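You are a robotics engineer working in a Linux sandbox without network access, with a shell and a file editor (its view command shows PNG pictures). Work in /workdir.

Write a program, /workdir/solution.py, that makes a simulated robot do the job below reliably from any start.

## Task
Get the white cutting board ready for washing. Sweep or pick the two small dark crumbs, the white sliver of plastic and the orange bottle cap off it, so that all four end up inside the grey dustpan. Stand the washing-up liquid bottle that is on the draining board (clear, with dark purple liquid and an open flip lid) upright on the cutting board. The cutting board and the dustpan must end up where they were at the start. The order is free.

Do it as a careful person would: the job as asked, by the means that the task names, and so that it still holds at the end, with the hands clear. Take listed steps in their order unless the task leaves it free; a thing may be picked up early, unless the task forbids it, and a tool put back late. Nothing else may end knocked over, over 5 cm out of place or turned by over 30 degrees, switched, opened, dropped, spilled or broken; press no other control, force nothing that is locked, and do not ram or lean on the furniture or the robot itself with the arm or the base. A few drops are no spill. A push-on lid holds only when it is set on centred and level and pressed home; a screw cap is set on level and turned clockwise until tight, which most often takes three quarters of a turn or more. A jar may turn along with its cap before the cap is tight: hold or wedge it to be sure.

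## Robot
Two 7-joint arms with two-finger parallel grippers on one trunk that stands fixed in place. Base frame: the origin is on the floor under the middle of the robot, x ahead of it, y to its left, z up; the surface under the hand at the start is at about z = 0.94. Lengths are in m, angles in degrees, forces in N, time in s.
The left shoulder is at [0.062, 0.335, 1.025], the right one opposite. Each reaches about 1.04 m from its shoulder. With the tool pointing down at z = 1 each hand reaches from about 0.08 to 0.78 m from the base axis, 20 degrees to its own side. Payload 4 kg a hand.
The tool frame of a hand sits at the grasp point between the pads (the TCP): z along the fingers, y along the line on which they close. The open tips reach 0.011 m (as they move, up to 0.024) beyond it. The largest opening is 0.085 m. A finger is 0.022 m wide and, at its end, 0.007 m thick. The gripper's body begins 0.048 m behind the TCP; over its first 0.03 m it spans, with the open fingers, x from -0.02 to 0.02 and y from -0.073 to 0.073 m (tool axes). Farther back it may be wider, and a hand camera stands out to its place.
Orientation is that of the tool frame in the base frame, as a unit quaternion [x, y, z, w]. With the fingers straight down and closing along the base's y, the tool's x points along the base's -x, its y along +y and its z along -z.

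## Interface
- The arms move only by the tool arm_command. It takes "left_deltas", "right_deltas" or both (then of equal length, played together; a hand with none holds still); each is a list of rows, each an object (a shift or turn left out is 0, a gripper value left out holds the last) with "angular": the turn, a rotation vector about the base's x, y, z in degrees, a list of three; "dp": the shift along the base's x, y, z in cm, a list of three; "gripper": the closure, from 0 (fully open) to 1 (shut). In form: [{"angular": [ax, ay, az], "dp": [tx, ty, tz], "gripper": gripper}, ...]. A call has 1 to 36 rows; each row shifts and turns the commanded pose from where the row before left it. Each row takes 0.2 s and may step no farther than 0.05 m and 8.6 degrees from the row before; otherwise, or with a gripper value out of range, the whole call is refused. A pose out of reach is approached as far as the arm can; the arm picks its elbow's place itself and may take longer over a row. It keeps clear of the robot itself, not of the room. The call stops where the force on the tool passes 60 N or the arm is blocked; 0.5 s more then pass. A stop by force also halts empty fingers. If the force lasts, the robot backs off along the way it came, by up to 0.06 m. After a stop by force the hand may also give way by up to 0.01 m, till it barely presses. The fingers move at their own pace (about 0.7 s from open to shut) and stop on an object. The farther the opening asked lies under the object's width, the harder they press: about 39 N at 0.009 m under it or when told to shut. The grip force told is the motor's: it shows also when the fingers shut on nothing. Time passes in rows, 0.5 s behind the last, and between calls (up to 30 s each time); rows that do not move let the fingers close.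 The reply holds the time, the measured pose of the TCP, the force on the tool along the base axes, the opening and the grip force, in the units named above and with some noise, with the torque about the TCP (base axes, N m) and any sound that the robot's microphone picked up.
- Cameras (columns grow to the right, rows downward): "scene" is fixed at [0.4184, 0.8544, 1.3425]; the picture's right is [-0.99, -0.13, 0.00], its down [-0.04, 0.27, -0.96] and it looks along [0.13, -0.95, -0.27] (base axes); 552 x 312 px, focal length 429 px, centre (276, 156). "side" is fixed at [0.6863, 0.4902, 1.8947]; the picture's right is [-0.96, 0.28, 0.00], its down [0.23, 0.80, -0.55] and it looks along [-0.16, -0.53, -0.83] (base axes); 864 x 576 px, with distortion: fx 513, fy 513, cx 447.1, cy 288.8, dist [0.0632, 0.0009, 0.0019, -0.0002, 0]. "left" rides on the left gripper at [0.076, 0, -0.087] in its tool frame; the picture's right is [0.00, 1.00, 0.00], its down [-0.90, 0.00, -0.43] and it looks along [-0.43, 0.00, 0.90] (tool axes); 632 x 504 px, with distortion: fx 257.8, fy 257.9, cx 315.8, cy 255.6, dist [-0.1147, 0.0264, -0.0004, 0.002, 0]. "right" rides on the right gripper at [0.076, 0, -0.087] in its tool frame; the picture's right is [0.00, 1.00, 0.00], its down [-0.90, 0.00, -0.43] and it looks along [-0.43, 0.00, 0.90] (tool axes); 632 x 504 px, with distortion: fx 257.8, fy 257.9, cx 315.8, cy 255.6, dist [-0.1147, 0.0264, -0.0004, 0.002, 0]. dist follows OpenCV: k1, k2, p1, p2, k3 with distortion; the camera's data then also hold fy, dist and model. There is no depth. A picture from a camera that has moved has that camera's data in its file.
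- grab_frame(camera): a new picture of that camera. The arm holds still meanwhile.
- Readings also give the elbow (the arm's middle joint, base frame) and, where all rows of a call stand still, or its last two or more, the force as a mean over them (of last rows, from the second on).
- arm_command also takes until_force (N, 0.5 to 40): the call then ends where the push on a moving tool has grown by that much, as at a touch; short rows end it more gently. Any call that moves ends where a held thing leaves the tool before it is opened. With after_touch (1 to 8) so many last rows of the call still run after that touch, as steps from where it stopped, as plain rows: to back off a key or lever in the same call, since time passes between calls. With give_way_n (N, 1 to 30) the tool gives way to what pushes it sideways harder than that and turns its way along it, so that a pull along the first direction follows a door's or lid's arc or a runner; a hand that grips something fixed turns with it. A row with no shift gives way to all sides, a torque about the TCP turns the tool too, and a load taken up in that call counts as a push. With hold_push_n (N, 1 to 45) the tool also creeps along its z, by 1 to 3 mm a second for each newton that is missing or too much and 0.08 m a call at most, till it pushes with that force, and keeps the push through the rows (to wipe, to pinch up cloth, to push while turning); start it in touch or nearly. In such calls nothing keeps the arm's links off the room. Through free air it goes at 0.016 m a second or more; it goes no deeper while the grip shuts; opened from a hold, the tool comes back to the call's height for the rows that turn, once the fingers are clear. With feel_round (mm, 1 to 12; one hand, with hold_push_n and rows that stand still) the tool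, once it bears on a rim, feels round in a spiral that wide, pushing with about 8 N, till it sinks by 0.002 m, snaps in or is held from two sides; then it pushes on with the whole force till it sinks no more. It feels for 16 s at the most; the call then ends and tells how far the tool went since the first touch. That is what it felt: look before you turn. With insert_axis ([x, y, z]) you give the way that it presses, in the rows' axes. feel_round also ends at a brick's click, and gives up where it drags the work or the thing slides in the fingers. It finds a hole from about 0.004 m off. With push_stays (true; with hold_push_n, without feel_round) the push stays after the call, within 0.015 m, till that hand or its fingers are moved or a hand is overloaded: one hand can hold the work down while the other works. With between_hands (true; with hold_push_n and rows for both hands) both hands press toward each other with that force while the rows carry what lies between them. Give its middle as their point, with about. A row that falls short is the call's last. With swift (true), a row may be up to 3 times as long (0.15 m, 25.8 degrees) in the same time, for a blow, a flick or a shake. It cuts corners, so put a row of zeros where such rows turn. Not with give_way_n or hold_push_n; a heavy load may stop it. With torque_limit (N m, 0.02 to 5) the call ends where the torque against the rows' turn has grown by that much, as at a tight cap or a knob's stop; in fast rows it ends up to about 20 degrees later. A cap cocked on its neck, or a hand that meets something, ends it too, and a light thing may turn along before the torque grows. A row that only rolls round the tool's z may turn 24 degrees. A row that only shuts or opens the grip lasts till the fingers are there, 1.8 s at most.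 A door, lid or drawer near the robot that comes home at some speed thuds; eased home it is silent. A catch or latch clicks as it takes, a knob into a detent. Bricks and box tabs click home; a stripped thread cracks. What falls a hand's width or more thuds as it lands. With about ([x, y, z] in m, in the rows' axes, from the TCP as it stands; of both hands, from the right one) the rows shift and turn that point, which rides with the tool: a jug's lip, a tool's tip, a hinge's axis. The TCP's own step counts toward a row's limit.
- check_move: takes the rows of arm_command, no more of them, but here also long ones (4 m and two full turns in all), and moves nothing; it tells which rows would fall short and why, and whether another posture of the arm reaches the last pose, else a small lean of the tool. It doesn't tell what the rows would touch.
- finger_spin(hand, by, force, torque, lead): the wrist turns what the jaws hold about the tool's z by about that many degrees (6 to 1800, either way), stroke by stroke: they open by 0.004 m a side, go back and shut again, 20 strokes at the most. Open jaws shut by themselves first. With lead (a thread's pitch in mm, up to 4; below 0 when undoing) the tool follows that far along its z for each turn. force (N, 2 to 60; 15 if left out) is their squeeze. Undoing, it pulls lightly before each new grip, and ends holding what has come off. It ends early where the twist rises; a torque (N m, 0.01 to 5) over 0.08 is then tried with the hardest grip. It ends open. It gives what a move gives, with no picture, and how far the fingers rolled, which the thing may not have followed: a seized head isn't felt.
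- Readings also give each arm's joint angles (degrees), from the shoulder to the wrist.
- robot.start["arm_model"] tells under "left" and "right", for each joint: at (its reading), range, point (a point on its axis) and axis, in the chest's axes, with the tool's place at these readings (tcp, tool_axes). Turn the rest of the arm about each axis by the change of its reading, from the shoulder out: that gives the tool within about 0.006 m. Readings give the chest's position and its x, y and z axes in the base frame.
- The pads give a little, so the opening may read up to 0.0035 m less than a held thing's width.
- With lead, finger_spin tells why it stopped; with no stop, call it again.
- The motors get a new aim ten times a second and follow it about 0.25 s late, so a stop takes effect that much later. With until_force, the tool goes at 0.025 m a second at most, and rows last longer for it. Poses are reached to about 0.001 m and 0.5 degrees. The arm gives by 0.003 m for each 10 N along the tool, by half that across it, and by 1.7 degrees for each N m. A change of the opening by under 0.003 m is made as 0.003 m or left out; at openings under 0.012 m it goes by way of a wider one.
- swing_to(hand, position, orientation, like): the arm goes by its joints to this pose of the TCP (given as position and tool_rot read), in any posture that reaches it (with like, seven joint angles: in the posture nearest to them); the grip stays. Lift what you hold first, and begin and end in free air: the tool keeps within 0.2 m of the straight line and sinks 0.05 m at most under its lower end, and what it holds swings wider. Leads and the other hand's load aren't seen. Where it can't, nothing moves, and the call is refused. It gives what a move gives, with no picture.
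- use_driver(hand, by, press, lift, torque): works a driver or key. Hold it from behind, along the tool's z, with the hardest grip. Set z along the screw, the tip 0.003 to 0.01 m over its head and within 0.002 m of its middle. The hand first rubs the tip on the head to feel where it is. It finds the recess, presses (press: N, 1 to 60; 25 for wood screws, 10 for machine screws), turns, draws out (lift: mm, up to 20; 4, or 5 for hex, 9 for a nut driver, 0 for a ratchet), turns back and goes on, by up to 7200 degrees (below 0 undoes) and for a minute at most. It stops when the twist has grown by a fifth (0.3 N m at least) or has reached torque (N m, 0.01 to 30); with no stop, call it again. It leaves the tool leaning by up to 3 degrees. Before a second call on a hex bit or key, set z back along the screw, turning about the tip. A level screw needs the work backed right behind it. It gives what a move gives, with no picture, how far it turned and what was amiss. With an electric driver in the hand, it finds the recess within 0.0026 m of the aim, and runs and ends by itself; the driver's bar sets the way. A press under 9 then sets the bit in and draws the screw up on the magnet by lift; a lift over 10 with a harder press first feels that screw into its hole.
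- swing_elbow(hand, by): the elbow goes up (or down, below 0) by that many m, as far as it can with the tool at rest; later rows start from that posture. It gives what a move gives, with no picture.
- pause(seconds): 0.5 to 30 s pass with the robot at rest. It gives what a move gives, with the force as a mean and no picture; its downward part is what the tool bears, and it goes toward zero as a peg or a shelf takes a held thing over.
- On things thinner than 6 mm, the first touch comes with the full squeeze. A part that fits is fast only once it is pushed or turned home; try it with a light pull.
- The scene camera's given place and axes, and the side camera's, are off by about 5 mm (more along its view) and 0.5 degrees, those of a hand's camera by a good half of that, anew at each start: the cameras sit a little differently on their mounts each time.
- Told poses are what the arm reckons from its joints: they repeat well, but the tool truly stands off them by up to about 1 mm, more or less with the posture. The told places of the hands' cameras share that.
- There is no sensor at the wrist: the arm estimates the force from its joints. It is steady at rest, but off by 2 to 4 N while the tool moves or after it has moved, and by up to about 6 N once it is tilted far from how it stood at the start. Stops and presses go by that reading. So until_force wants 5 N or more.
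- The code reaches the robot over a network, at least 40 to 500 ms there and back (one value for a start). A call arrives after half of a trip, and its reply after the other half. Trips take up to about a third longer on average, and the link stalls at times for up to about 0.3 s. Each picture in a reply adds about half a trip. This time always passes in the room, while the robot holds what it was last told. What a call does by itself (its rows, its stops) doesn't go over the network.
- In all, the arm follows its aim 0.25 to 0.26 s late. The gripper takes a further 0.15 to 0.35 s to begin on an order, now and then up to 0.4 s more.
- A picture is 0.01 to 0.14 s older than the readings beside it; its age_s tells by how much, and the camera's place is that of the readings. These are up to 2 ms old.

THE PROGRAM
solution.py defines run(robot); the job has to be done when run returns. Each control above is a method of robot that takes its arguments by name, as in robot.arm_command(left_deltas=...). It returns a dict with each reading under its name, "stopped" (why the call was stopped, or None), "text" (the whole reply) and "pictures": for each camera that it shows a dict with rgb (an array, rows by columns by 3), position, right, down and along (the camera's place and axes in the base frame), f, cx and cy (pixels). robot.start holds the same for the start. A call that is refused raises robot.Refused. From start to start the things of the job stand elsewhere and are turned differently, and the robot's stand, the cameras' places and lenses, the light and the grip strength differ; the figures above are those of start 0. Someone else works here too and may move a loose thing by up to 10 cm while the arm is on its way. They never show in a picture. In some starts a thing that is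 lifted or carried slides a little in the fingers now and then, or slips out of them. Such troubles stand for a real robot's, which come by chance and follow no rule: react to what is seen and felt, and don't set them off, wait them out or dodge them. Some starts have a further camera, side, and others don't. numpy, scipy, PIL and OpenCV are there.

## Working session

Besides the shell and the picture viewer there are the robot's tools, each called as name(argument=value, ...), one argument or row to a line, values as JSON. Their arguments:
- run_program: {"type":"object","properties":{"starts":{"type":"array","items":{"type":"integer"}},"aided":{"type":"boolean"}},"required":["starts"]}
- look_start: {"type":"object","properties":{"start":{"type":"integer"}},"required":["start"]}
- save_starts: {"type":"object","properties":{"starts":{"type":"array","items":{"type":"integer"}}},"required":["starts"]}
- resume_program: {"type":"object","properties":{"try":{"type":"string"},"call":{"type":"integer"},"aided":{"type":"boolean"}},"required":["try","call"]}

Start 0 reads:
clock: 0.0
left_position: [0.3477, 0.1435, 1.1943]
left_tool_rot: [0.0, 1.0, 0.0, 0.0]
left_ft_force: [0.0, 0.0, 0.0]
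left_moment: [0.0, 0.0, 0.0]
left_width: 0.0851
left_grip_force: 0.1
left_joint angles: [26.3, 4.9, -7.3, 74.2, 0.6, 101.0, 146.5]
left_elbow: [0.0939, 0.3191, 1.4441]
right_position: [0.3498, -0.1393, 1.1946]
right_tool_rot: [0.001, 1.0, 0.0, 0.0]
right_ft_force: [0.0, 0.0, 0.0]
right_moment: [0.0, 0.0, 0.0]
right_width: 0.0851
right_grip_force: 0.1
right_joint angles: [32.8, 5.2, -0.4, 73.7, 0.0, 101.0, 146.7]
right_elbow: [0.0951, -0.3141, 1.4439]
chest position: [0.0002, 0.0001, 1.0247]
chest axes: [[1.0, -0.0002, 0.0], [0.0002, 1.0, 0.0], [0.0, 0.0, 1.0]]
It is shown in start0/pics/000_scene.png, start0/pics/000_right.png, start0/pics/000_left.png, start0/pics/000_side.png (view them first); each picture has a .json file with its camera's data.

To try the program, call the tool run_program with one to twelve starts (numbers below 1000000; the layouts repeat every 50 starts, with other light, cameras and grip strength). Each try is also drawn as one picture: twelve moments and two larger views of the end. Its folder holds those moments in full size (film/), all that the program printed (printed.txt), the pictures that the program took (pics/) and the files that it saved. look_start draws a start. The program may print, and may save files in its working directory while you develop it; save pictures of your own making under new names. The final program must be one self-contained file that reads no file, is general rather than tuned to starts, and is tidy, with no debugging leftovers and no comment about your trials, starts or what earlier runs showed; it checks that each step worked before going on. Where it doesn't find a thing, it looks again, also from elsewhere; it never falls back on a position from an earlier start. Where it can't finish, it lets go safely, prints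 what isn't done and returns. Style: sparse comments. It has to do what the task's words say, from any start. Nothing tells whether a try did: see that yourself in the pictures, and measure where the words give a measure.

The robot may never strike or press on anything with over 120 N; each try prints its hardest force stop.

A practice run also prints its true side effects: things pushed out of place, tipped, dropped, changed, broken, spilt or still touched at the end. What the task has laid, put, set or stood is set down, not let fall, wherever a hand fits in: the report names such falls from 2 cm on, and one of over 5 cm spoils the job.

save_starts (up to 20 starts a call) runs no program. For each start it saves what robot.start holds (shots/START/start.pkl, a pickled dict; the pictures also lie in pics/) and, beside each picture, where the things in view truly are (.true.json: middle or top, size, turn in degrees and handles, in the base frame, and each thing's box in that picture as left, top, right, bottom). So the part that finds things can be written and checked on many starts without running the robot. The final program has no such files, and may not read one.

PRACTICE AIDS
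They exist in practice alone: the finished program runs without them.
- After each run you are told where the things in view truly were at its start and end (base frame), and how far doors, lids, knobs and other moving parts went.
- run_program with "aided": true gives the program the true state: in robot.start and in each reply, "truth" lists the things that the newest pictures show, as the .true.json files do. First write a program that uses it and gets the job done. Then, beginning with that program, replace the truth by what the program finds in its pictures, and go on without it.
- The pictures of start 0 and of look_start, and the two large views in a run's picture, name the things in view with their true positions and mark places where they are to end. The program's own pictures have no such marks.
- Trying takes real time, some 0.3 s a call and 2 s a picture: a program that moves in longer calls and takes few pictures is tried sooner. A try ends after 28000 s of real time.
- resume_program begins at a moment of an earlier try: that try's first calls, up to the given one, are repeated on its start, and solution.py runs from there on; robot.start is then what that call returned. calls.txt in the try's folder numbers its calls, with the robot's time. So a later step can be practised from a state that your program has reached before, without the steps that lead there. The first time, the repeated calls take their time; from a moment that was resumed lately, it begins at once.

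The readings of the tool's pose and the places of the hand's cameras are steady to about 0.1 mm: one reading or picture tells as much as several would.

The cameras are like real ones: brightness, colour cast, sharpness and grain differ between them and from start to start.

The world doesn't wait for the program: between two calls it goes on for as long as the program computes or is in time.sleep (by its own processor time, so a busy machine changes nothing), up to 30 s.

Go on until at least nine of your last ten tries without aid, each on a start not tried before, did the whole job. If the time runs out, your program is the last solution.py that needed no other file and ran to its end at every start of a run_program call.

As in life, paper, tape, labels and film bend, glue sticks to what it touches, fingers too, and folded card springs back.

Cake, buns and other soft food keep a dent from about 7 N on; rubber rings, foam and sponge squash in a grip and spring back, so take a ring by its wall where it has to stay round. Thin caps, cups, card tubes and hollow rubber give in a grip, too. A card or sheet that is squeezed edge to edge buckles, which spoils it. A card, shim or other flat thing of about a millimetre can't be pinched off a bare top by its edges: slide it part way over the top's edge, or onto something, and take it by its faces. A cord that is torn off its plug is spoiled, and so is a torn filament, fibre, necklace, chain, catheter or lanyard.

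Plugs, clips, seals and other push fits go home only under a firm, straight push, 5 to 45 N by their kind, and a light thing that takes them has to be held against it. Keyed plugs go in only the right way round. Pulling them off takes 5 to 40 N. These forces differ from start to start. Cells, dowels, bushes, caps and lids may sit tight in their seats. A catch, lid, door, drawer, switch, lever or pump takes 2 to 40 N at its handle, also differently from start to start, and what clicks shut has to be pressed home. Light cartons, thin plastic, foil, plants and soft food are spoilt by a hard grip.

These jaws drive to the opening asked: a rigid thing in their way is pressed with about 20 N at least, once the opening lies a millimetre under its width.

```bash
cd /workdir; ls -laR . | head -50; for f in start0/pics/*.json; do echo $f; cat $f; echo; done; nproc; free -g; python3 -c "import cv2, scipy, numpy; print(cv2.__version__, scipy.__version__, numpy.__version__)"; pip list 2>/dev/null
```

```text
.:
total 16
drwxr-xr-x  4 agent agent 4096 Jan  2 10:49 .
drwxr-xr-x 22 root  root  4096 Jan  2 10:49 ..
drwxr-xr-x  2 agent agent 4096 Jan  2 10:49 pics
drwxr-xr-x  3 agent agent 4096 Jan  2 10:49 start0

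./pics:
total 8
drwxr-xr-x 2 agent agent 4096 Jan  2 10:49 .
drwxr-xr-x 4 agent agent 4096 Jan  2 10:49 ..

./start0:
total 12
drwxr-xr-x 3 agent agent 4096 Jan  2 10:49 .
drwxr-xr-x 4 agent agent 4096 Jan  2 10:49 ..
drwxr-xr-x 2 agent agent 4096 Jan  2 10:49 pics

./start0/pics:
total 1776
drwxr-xr-x 2 agent agent   4096 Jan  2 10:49 .
drwxr-xr-x 3 agent agent   4096 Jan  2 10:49 ..
-rw-r--r-- 1 agent agent    272 Jan  1  1970 000_left.json
-rw-r--r-- 1 agent agent 370673 Jan  1  1970 000_left.png
-rw-r--r-- 1 agent agent    274 Jan  1  1970 000_right.json
-rw-r--r-- 1 agent agent 464103 Jan  1  1970 000_right.png
-rw-r--r-- 1 agent agent    199 Jan  1  1970 000_scene.json
-rw-r--r-- 1 agent agent 255955 Jan  1  1970 000_scene.png
-rw-r--r-- 1 agent agent    274 Jan  1  1970 000_side.json
-rw-r--r-- 1 agent agent 692975 Jan  1  1970 000_side.png
start0/pics/000_left.json
{"position": [0.2712, 0.1425, 1.2827], "right": [0.0011, 1.0, 0.0007], "down": [0.9028, -0.0013, 0.4303], "along": [0.4303, 0.0001, -0.9028], "f": 257.8, "cx": 315.8, "cy": 255.6, "fy": 257.9, "dist": [-0.1147, 0.0264, -0.0004, 0.002, 0], "model": "radial", "age_s": 0.12}
start0/pics/000_right.json
{"position": [0.2731, -0.1401, 1.2816], "right": [0.002, 1.0, 0.0009], "down": [0.9023, -0.0022, 0.4313], "along": [0.4313, -0.0001, -0.9023], "f": 257.8, "cx": 315.8, "cy": 255.6, "fy": 257.9, "dist": [-0.1147, 0.0264, -0.0004, 0.002, 0], "model": "radial", "age_s": 0.114}
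start0/pics/000_scene.json
{"position": [0.4184, 0.8544, 1.3425], "right": [-0.9911, -0.1335, 0.0], "down": [-0.0357, 0.2654, -0.9635], "along": [0.1286, -0.9549, -0.2678], "f": 428.6, "cx": 276.0, "cy": 156.0, "age_s": 0.114}
start0/pics/000_side.json
{"position": [0.6863, 0.4902, 1.8947], "right": [-0.9597, 0.281, 0.0], "down": [0.2343, 0.8002, -0.5521], "along": [-0.1551, -0.5298, -0.8338], "f": 513.0, "cx": 447.1, "cy": 288.8, "fy": 513.0, "dist": [0.0632, 0.0009, 0.0019, -0.0002, 0], "model": "radial", "age_s": 0.09}
2
               total        used        free      shared  buff/cache   available
Mem:               3           0           3           0           0           3
Swap:              0           0           0
4.12.0 1.16.1 2.3.5
```

View /workdir/start0/pics/000_scene.png

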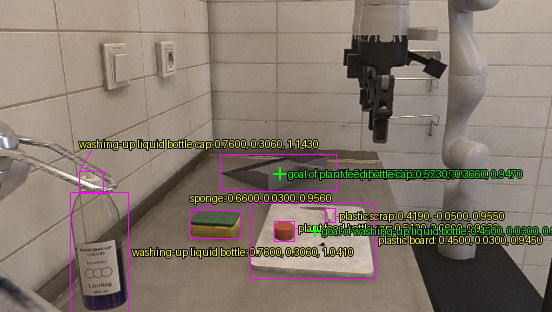

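View /workdir/start0/pics/000_side.png

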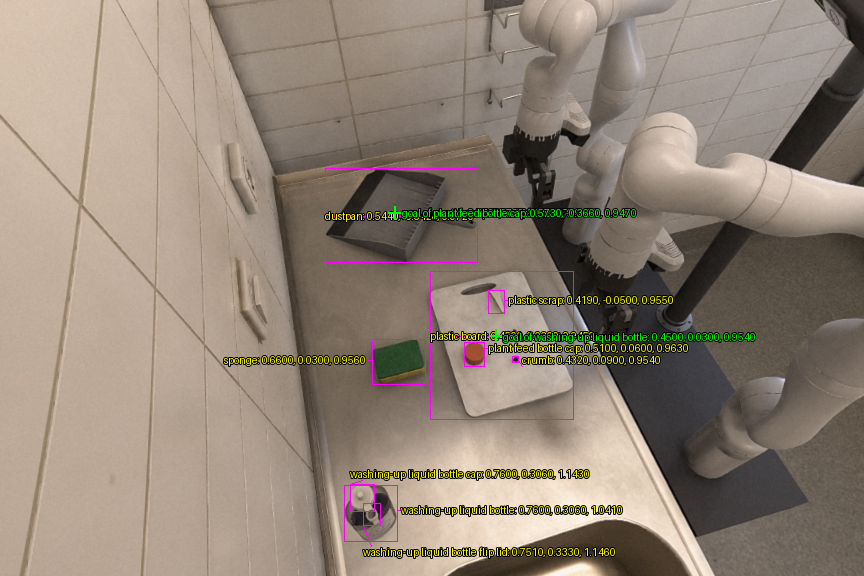

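View /workdir/start0/pics/000_left.png

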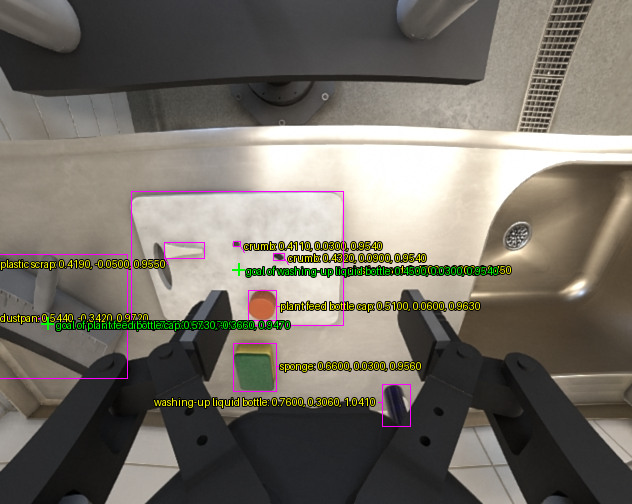

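View /workdir/start0/pics/000_right.png

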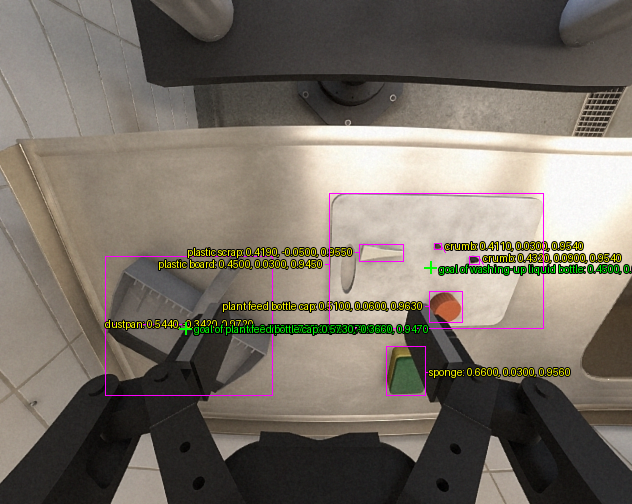

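save_starts(
  starts=[0,1,2,3,4,5,6,7,8,9,10,11,12,13,14,15,16,17,18,19],
)

```text
shots/0: start.pkl, pics/000_scene.true.json, pics/000_right.true.json, pics/000_left.true.json, pics/000_side.true.json
shots/1: start.pkl, pics/000_scene.true.json, pics/000_right.true.json, pics/000_left.true.json, pics/000_side.true.json
shots/2: start.pkl, pics/000_scene.true.json, pics/000_right.true.json, pics/000_left.true.json, pics/000_side.true.json
shots/3: start.pkl, pics/000_scene.true.json, pics/000_right.true.json, pics/000_left.true.json, pics/000_side.true.json
shots/4: start.pkl, pics/000_scene.true.json, pics/000_right.true.json, pics/000_left.true.json, pics/000_side.true.json
shots/5: start.pkl, pics/000_scene.true.json, pics/000_right.true.json, pics/000_left.true.json, pics/000_side.true.json
shots/6: start.pkl, pics/000_scene.true.json, pics/000_right.true.json, pics/000_left.true.json, pics/000_side.true.json
shots/7: start.pkl, pics/000_scene.true.json, pics/000_right.true.json, pics/000_left.true.json, pics/000_side.true.json
shots/8: start.pkl, pics/000_scene.true.json, pics/000_right.true.json, pics/000_left.true.json, pics/000_side.true.json
shots/9: start.pkl, pics/000_scene.true.json, pics/000_right.true.json, pics/000_left.true.json, pics/000_side.true.json
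shots/10: start.pkl, pics/000_scene.true.json, pics/000_right.true.json, pics/000_left.true.json, pics/000_side.true.json
shots/11: start.pkl, pics/000_scene.true.json, pics/000_right.true.json, pics/000_left.true.json, pics/000_side.true.json
shots/12: start.pkl, pics/000_scene.true.json, pics/000_right.true.json, pics/000_left.true.json, pics/000_side.true.json
shots/13: start.pkl, pics/000_scene.true.json, pics/000_right.true.json, pics/000_left.true.json, pics/000_side.true.json
shots/14: start.pkl, pics/000_scene.true.json, pics/000_right.true.json, pics/000_left.true.json, pics/000_side.true.json
shots/15: start.pkl, pics/000_scene.true.json, pics/000_right.true.json, pics/000_left.true.json, pics/000_side.true.json
shots/16: start.pkl, pics/000_scene.true.json, pics/000_right.true.json, pics/000_left.true.json, pics/000_side.true.json
shots/17: start.pkl, pics/000_scene.true.json, pics/000_right.true.json, pics/000_left.true.json, pics/000_side.true.json
shots/18: start.pkl, pics/000_scene.true.json, pics/000_right.true.json, pics/000_left.true.json, pics/000_side.true.json
shots/19: start.pkl, pics/000_scene.true.json, pics/000_right.true.json, pics/000_left.true.json, pics/000_side.true.json
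```

```bash
cd /workdir; ls -R shots/0; cat shots/0/pics/000_side.true.json; echo; cat shots/0/pics/000_left.true.json; python3 -c "
import pickle
d=pickle.load(open('shots/0/start.pkl','rb'))
for k,v in d.items():
    if k=='pictures':
        for c,p in v.items(): print(c,{a:(b if a!='rgb' else b.shape) for a,b in p.items()})
    else: print(k,repr(v))
"
```

```text
shots/0:
pics
start.pkl

shots/0/pics:
000_left.json
000_left.png
000_left.true.json
000_right.json
000_right.png
000_right.true.json
000_scene.json
000_scene.png
000_scene.true.json
000_side.json
000_side.png
000_side.true.json
{"time_s": 0.0, "things": [{"name": "crumb", "centre": [0.432, 0.09, 0.954], "size": [0.017, 0.014, 0.008], "yaw": -90.0, "tilt": 5, "foot_top_z": [0.95, 0.959], "box": [512, 356, 518, 362]}, {"name": "dustpan", "centre": [0.544, -0.342, 0.972], "size": [0.343, 0.245, 0.064], "yaw": -38.0, "tilt": 0, "foot_top_z": [0.94, 1.004], "handles": [[0.45, -0.269, 0.989]], "box": [325, 168, 477, 262]}, {"name": "crumb", "centre": [0.411, 0.03, 0.954], "size": [0.012, 0.01, 0.005], "yaw": -90.0, "tilt": 2, "foot_top_z": [0.951, 0.957]}, {"name": "plastic scrap", "centre": [0.419, -0.05, 0.955], "size": [0.061, 0.025, 0.009], "yaw": -90.0, "tilt": 0, "foot_top_z": [0.951, 0.96], "box": [488, 290, 504, 313]}, {"name": "plant feed bottle cap", "centre": [0.51, 0.06, 0.963], "size": [0.042, 0.041, 0.024], "yaw": -90.0, "tilt": 0, "foot_top_z": [0.951, 0.975], "box": [464, 342, 484, 366]}, {"name": "washing-up liquid bottle", "centre": [0.76, 0.306, 1.041], "size": [0.067, 0.044, 0.203], "yaw": -161.0, "tilt": 0, "foot_top_z": [0.94, 1.143], "box": [344, 485, 397, 541]}, {"name": "plastic board", "centre": [0.45, 0.03, 0.945], "size": [0.3, 0.22, 0.011], "yaw": -90.0, "tilt": 0, "foot_top_z": [0.94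, 0.951], "box": [430, 271, 573, 419]}, {"name": "sponge", "centre": [0.66, 0.03, 0.956], "corners": [[0.705, 0.0, 0.969], [0.705, 0.06, 0.943], [0.615, 0.06, 0.943], [0.615, 0.0, 0.943]], "top_z": 0.972, "box": [372, 339, 425, 384]}, {"name": "washing-up liquid bottle cap", "centre": [0.76, 0.306, 1.143], "size": [0.032, 0.032, 0.027], "yaw": -161.0, "tilt": 0, "foot_top_z": [1.13, 1.157], "box": [350, 484, 374, 511]}, {"name": "washing-up liquid bottle flip lid", "centre": [0.751, 0.333, 1.146], "handles": [[0.747, 0.344, 1.142]], "moves": "turns", "axis": [-0.94, -0.33, 0.0], "pivot": [0.755, 0.32, 1.149], "now": 176.0, "shut_open": [0.0, 185.0], "box": [363, 503, 380, 525]}]}
{"time_s": 0.0, "things": [{"name": "crumb", "centre": [0.432, 0.09, 0.954], "size": [0.017, 0.014, 0.008], "yaw": -90.0, "tilt": 5, "foot_top_z": [0.95, 0.959], "box": [273, 253, 284, 260]}, {"name": "dustpan", "centre": [0.544, -0.342, 0.972], "size": [0.343, 0.245, 0.064], "yaw": -38.0, "tilt": 0, "foot_top_z": [0.94, 1.004], "handles": [[0.45, -0.269, 0.989]], "box": [-3, 254, 127, 378]}, {"name": "crumb", "centre": [0.411, 0.03, 0.954], "size": [0.012, 0.01, 0.005], "yaw": -90.0, "tilt": 2, "foot_top_z": [0.951, 0.957], "box": [233, 241, 240, 246]}, {"name": "plastic scrap", "centre": [0.419, -0.05, 0.955], "size": [0.061, 0.025, 0.009], "yaw": -90.0, "tilt": 0, "foot_top_z": [0.951, 0.96], "box": [164, 242, 204, 258]}, {"name": "plant feed bottle cap", "centre": [0.51, 0.06, 0.963], "size": [0.042, 0.041, 0.024], "yaw": -90.0, "tilt": 0, "foot_top_z": [0.951, 0.975], "box": [248, 290, 276, 320]}, {"name": "washing-up liquid bottle", "centre": [0.76, 0.306, 1.041], "size": [0.067, 0.044, 0.203], "yaw": -161.0, "tilt": 0, "foot_top_z": [0.94, 1.143], "box": [382, 384, 410, 426]}, {"name": "plastic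 board", "centre": [0.45, 0.03, 0.945], "size": [0.3, 0.22, 0.011], "yaw": -90.0, "tilt": 0, "foot_top_z": [0.94, 0.951], "box": [131, 191, 343, 325]}, {"name": "sponge", "centre": [0.66, 0.03, 0.956], "corners": [[0.705, 0.0, 0.969], [0.705, 0.06, 0.943], [0.615, 0.06, 0.943], [0.615, 0.0, 0.943]], "top_z": 0.972, "box": [233, 343, 276, 391]}, {"name": "washing-up liquid bottle cap", "centre": [0.76, 0.306, 1.143], "size": [0.032, 0.032, 0.027], "yaw": -161.0, "tilt": 0, "foot_top_z": [1.13, 1.157]}, {"name": "washing-up liquid bottle flip lid", "centre": [0.751, 0.333, 1.146], "handles": [[0.747, 0.344, 1.142]], "moves": "turns", "axis": [-0.94, -0.33, 0.0], "pivot": [0.755, 0.32, 1.149], "now": 176.0, "shut_open": [0.0, 185.0]}]}stopped None
text 'clock: 0.0\nleft_position: [0.3477, 0.1435, 1.1943]\nleft_tool_rot: [0.0, 1.0, 0.0, 0.0]\nleft_ft_force: [0.0, 0.0, 0.0]\nleft_moment: [0.0, 0.0, 0.0]\nleft_width: 0.0851\nleft_grip_force: 0.1\nleft_joint angles: [26.3, 4.9, -7.3, 74.2, 0.6, 101.0, 146.5]\nleft_elbow: [0.0939, 0.3191, 1.4441]\nright_position: [0.3498, -0.1393, 1.1946]\nright_tool_rot: [0.001, 1.0, 0.0, 0.0]\nright_ft_force: [0.0, 0.0, 0.0]\nright_moment: [0.0, 0.0, 0.0]\nright_width: 0.0851\nright_grip_force: 0.1\nright_joint angles: [32.8, 5.2, -0.4, 73.7, 0.0, 101.0, 146.7]\nright_elbow: [0.0951, -0.3141, 1.4439]\nchest position: [0.0002, 0.0001, 1.0247]\nchest axes: [[1.0, -0.0002, 0.0], [0.0002, 1.0, 0.0], [0.0, 0.0, 1.0]]'
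clock 0.0
left_position [0.3477, 0.1435, 1.1943]
left_tool_rot [0.0, 1.0, 0.0, 0.0]
left_ft_force [0.0, 0.0, 0.0]
left_moment [0.0, 0.0, 0.0]
left_width 0.0851
left_grip_force 0.1
left_joint angles [26.3, 4.9, -7.3, 74.2, 0.6, 101.0, 146.5]
left_elbow [0.0939, 0.3191, 1.4441]
right_position [0.3498, -0.1393, 1.1946]
right_tool_rot [0.001, 1.0, 0.0, 0.0]
right_ft_force [0.0, 0.0, 0.0]
right_moment [0.0, 0.0, 0.0]
right_width 0.0851
right_grip_force 0.1
right_joint angles [32.8, 5.2, -0.4, 73.7, 0.0, 101.0, 146.7]
right_elbow [0.0951, -0.3141, 1.4439]
chest position [0.0002, 0.0001, 1.0247]
chest axes [[1.0, -0.0002, 0.0], [0.0002, 1.0, 0.0], [0.0, 0.0, 1.0]]
scene {'position': array([0.4184, 0.8544, 1.3425]), 'right': array([-0.9911, -0.1335,  0.    ]), 'down': array([-0.0357,  0.2654, -0.9635]), 'along': array([ 0.1286, -0.9549, -0.2678]), 'f': 428.6, 'cx': 276.0, 'cy': 156.0, 'age_s': 0.114, 'rgb': (312, 552, 3)}
right {'position': array([ 0.2731, -0.1401,  1.2816]), 'right': array([2.e-03, 1.e+00, 9.e-04]), 'down': array([ 0.9023, -0.0022,  0.4313]), 'along': array([ 4.313e-01, -1.000e-04, -9.023e-01]), 'f': 257.8, 'cx': 315.8, 'cy': 255.6, 'fy': 257.9, 'dist': array([-0.1147,  0.0264, -0.0004,  0.002 ,  0.    ]), 'model': 'radial', 'age_s': 0.114, 'rgb': (504, 632, 3)}
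left {'position': array([0.2712, 0.1425, 1.2827]), 'right': array([1.1e-03, 1.0e+00, 7.0e-04]), 'down': array([ 0.9028, -0.0013,  0.4303]), 'along': array([ 4.303e-01,  1.000e-04, -9.028e-01]), 'f': 257.8, 'cx': 315.8, 'cy': 255.6, 'fy': 257.9, 'dist': array([-0.1147,  0.0264, -0.0004,  0.002 ,  0.    ]), 'model': 'radial', 'age_s': 0.12, 'rgb': (504, 632, 3)}
side {'position': array([0.6863, 0.4902, 1.8947]), 'right': array([-0.9597,  0.281 ,  0.    ]), 'down': array([ 0.2343,  0.8002, -0.5521]), 'along': array([-0.1551, -0.5298, -0.8338]), 'f': 513.0, 'cx': 447.1, 'cy': 288.8, 'fy': 513.0, 'dist': array([ 0.0632,  0.0009,  0.0019, -0.0002,  0.    ]), 'model': 'radial', 'age_s': 0.09, 'rgb': (576, 864, 3)}
arm_model {'left': {'at': [26.34, 4.92, -7.27, 74.18, 0.62, 100.97, 146.54], 'range': [[-175.0, 175.0], [-126.0, 126.0], [-175.0, 175.0], [2.0, 145.0], [-175.0, 175.0], [-117.0, 117.0], [-175.0, 175.0]], 'point': [[0.06, 0.33, -0.1284], [0.0624, 0.3348, 0.0], [0.0814, 0.3325, 0.2096], [0.094, 0.3192, 0.4193], [0.2612, 0.2011, 0.4589], [0.3479, 0.1436, 0.479], [0.3477, 0.1434, 0.3115]], 'axis': [[0.0, 0.0, -1.0], [0.4437, 0.8962, 0.0], [0.0769, -0.0381, 0.9963], [0.5531, 0.833, -0.0109], [0.8191, -0.5414, 0.1897], [0.5514, 0.8342, -0.0002], [-0.0006, 0.0002, -1.0]], 'slides': [False, False, False, False, False, False, False], 'tcp': [0.3476, 0.1435, 0.1695], 'tool_axes': [[-1.0, 0.0, 0.0006], [0.0, 1.0, 0.0002], [-0.0006, 0.0002, -1.0]]}, 'right': {'at': [32.79, 5.23, -0.42, 73.69, 0.04, 101.03, 146.75], 'range': [[-175.0, 175.0], [-126.0, 126.0], [-175.0, 175.0], [2.0, 145.0], [-175.0, 175.0], [-117.0, 117.0], [-175.0, 175.0]], 'point': [[0.06, -0.33, -0.1284], [0.0629, -0.3345, 0.0], [0.0825, -0.3295, 0.2095], [0.0951, -0.3138, 0.419], [0.2628, -0.1965, 0.4591], [0.3497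, -0.1394, 0.4794], [0.3497, -0.1392, 0.312]], 'axis': [[0.0, 0.0, 1.0], [-0.5416, 0.8406, 0.0], [-0.0766, -0.0493, -0.9958], [-0.5477, 0.8367, 0.0007], [-0.8212, -0.5373, -0.1922], [-0.5476, 0.8368, -0.0001], [-0.0008, -0.0004, 1.0]], 'slides': [False, False, False, False, False, False, False], 'tcp': [0.3498, -0.1391, 0.1699], 'tool_axes': [[-1.0, 0.0009, -0.0008], [0.0009, 1.0, 0.0004], [0.0008, 0.0004, -1.0]]}}
```

save_starts(
  starts=[20,21,22,23,24,25,26,27,28,29],
)

```text
shots/20: start.pkl, pics/000_scene.true.json, pics/000_right.true.json, pics/000_left.true.json, pics/000_side.true.json
shots/21: start.pkl, pics/000_scene.true.json, pics/000_right.true.json, pics/000_left.true.json, pics/000_side.true.json
shots/22: start.pkl, pics/000_scene.true.json, pics/000_right.true.json, pics/000_left.true.json, pics/000_side.true.json
shots/23: start.pkl, pics/000_scene.true.json, pics/000_right.true.json, pics/000_left.true.json, pics/000_side.true.json
shots/24: start.pkl, pics/000_scene.true.json, pics/000_right.true.json, pics/000_left.true.json, pics/000_side.true.json
shots/25: start.pkl, pics/000_scene.true.json, pics/000_right.true.json, pics/000_left.true.json, pics/000_side.true.json
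shots/26: start.pkl, pics/000_scene.true.json, pics/000_right.true.json, pics/000_left.true.json, pics/000_side.true.json
shots/27: start.pkl, pics/000_scene.true.json, pics/000_right.true.json, pics/000_left.true.json, pics/000_side.true.json
shots/28: start.pkl, pics/000_scene.true.json, pics/000_right.true.json, pics/000_left.true.json, pics/000_side.true.json
shots/29: start.pkl, pics/000_scene.true.json, pics/000_right.true.json, pics/000_left.true.json, pics/000_side.true.json
```

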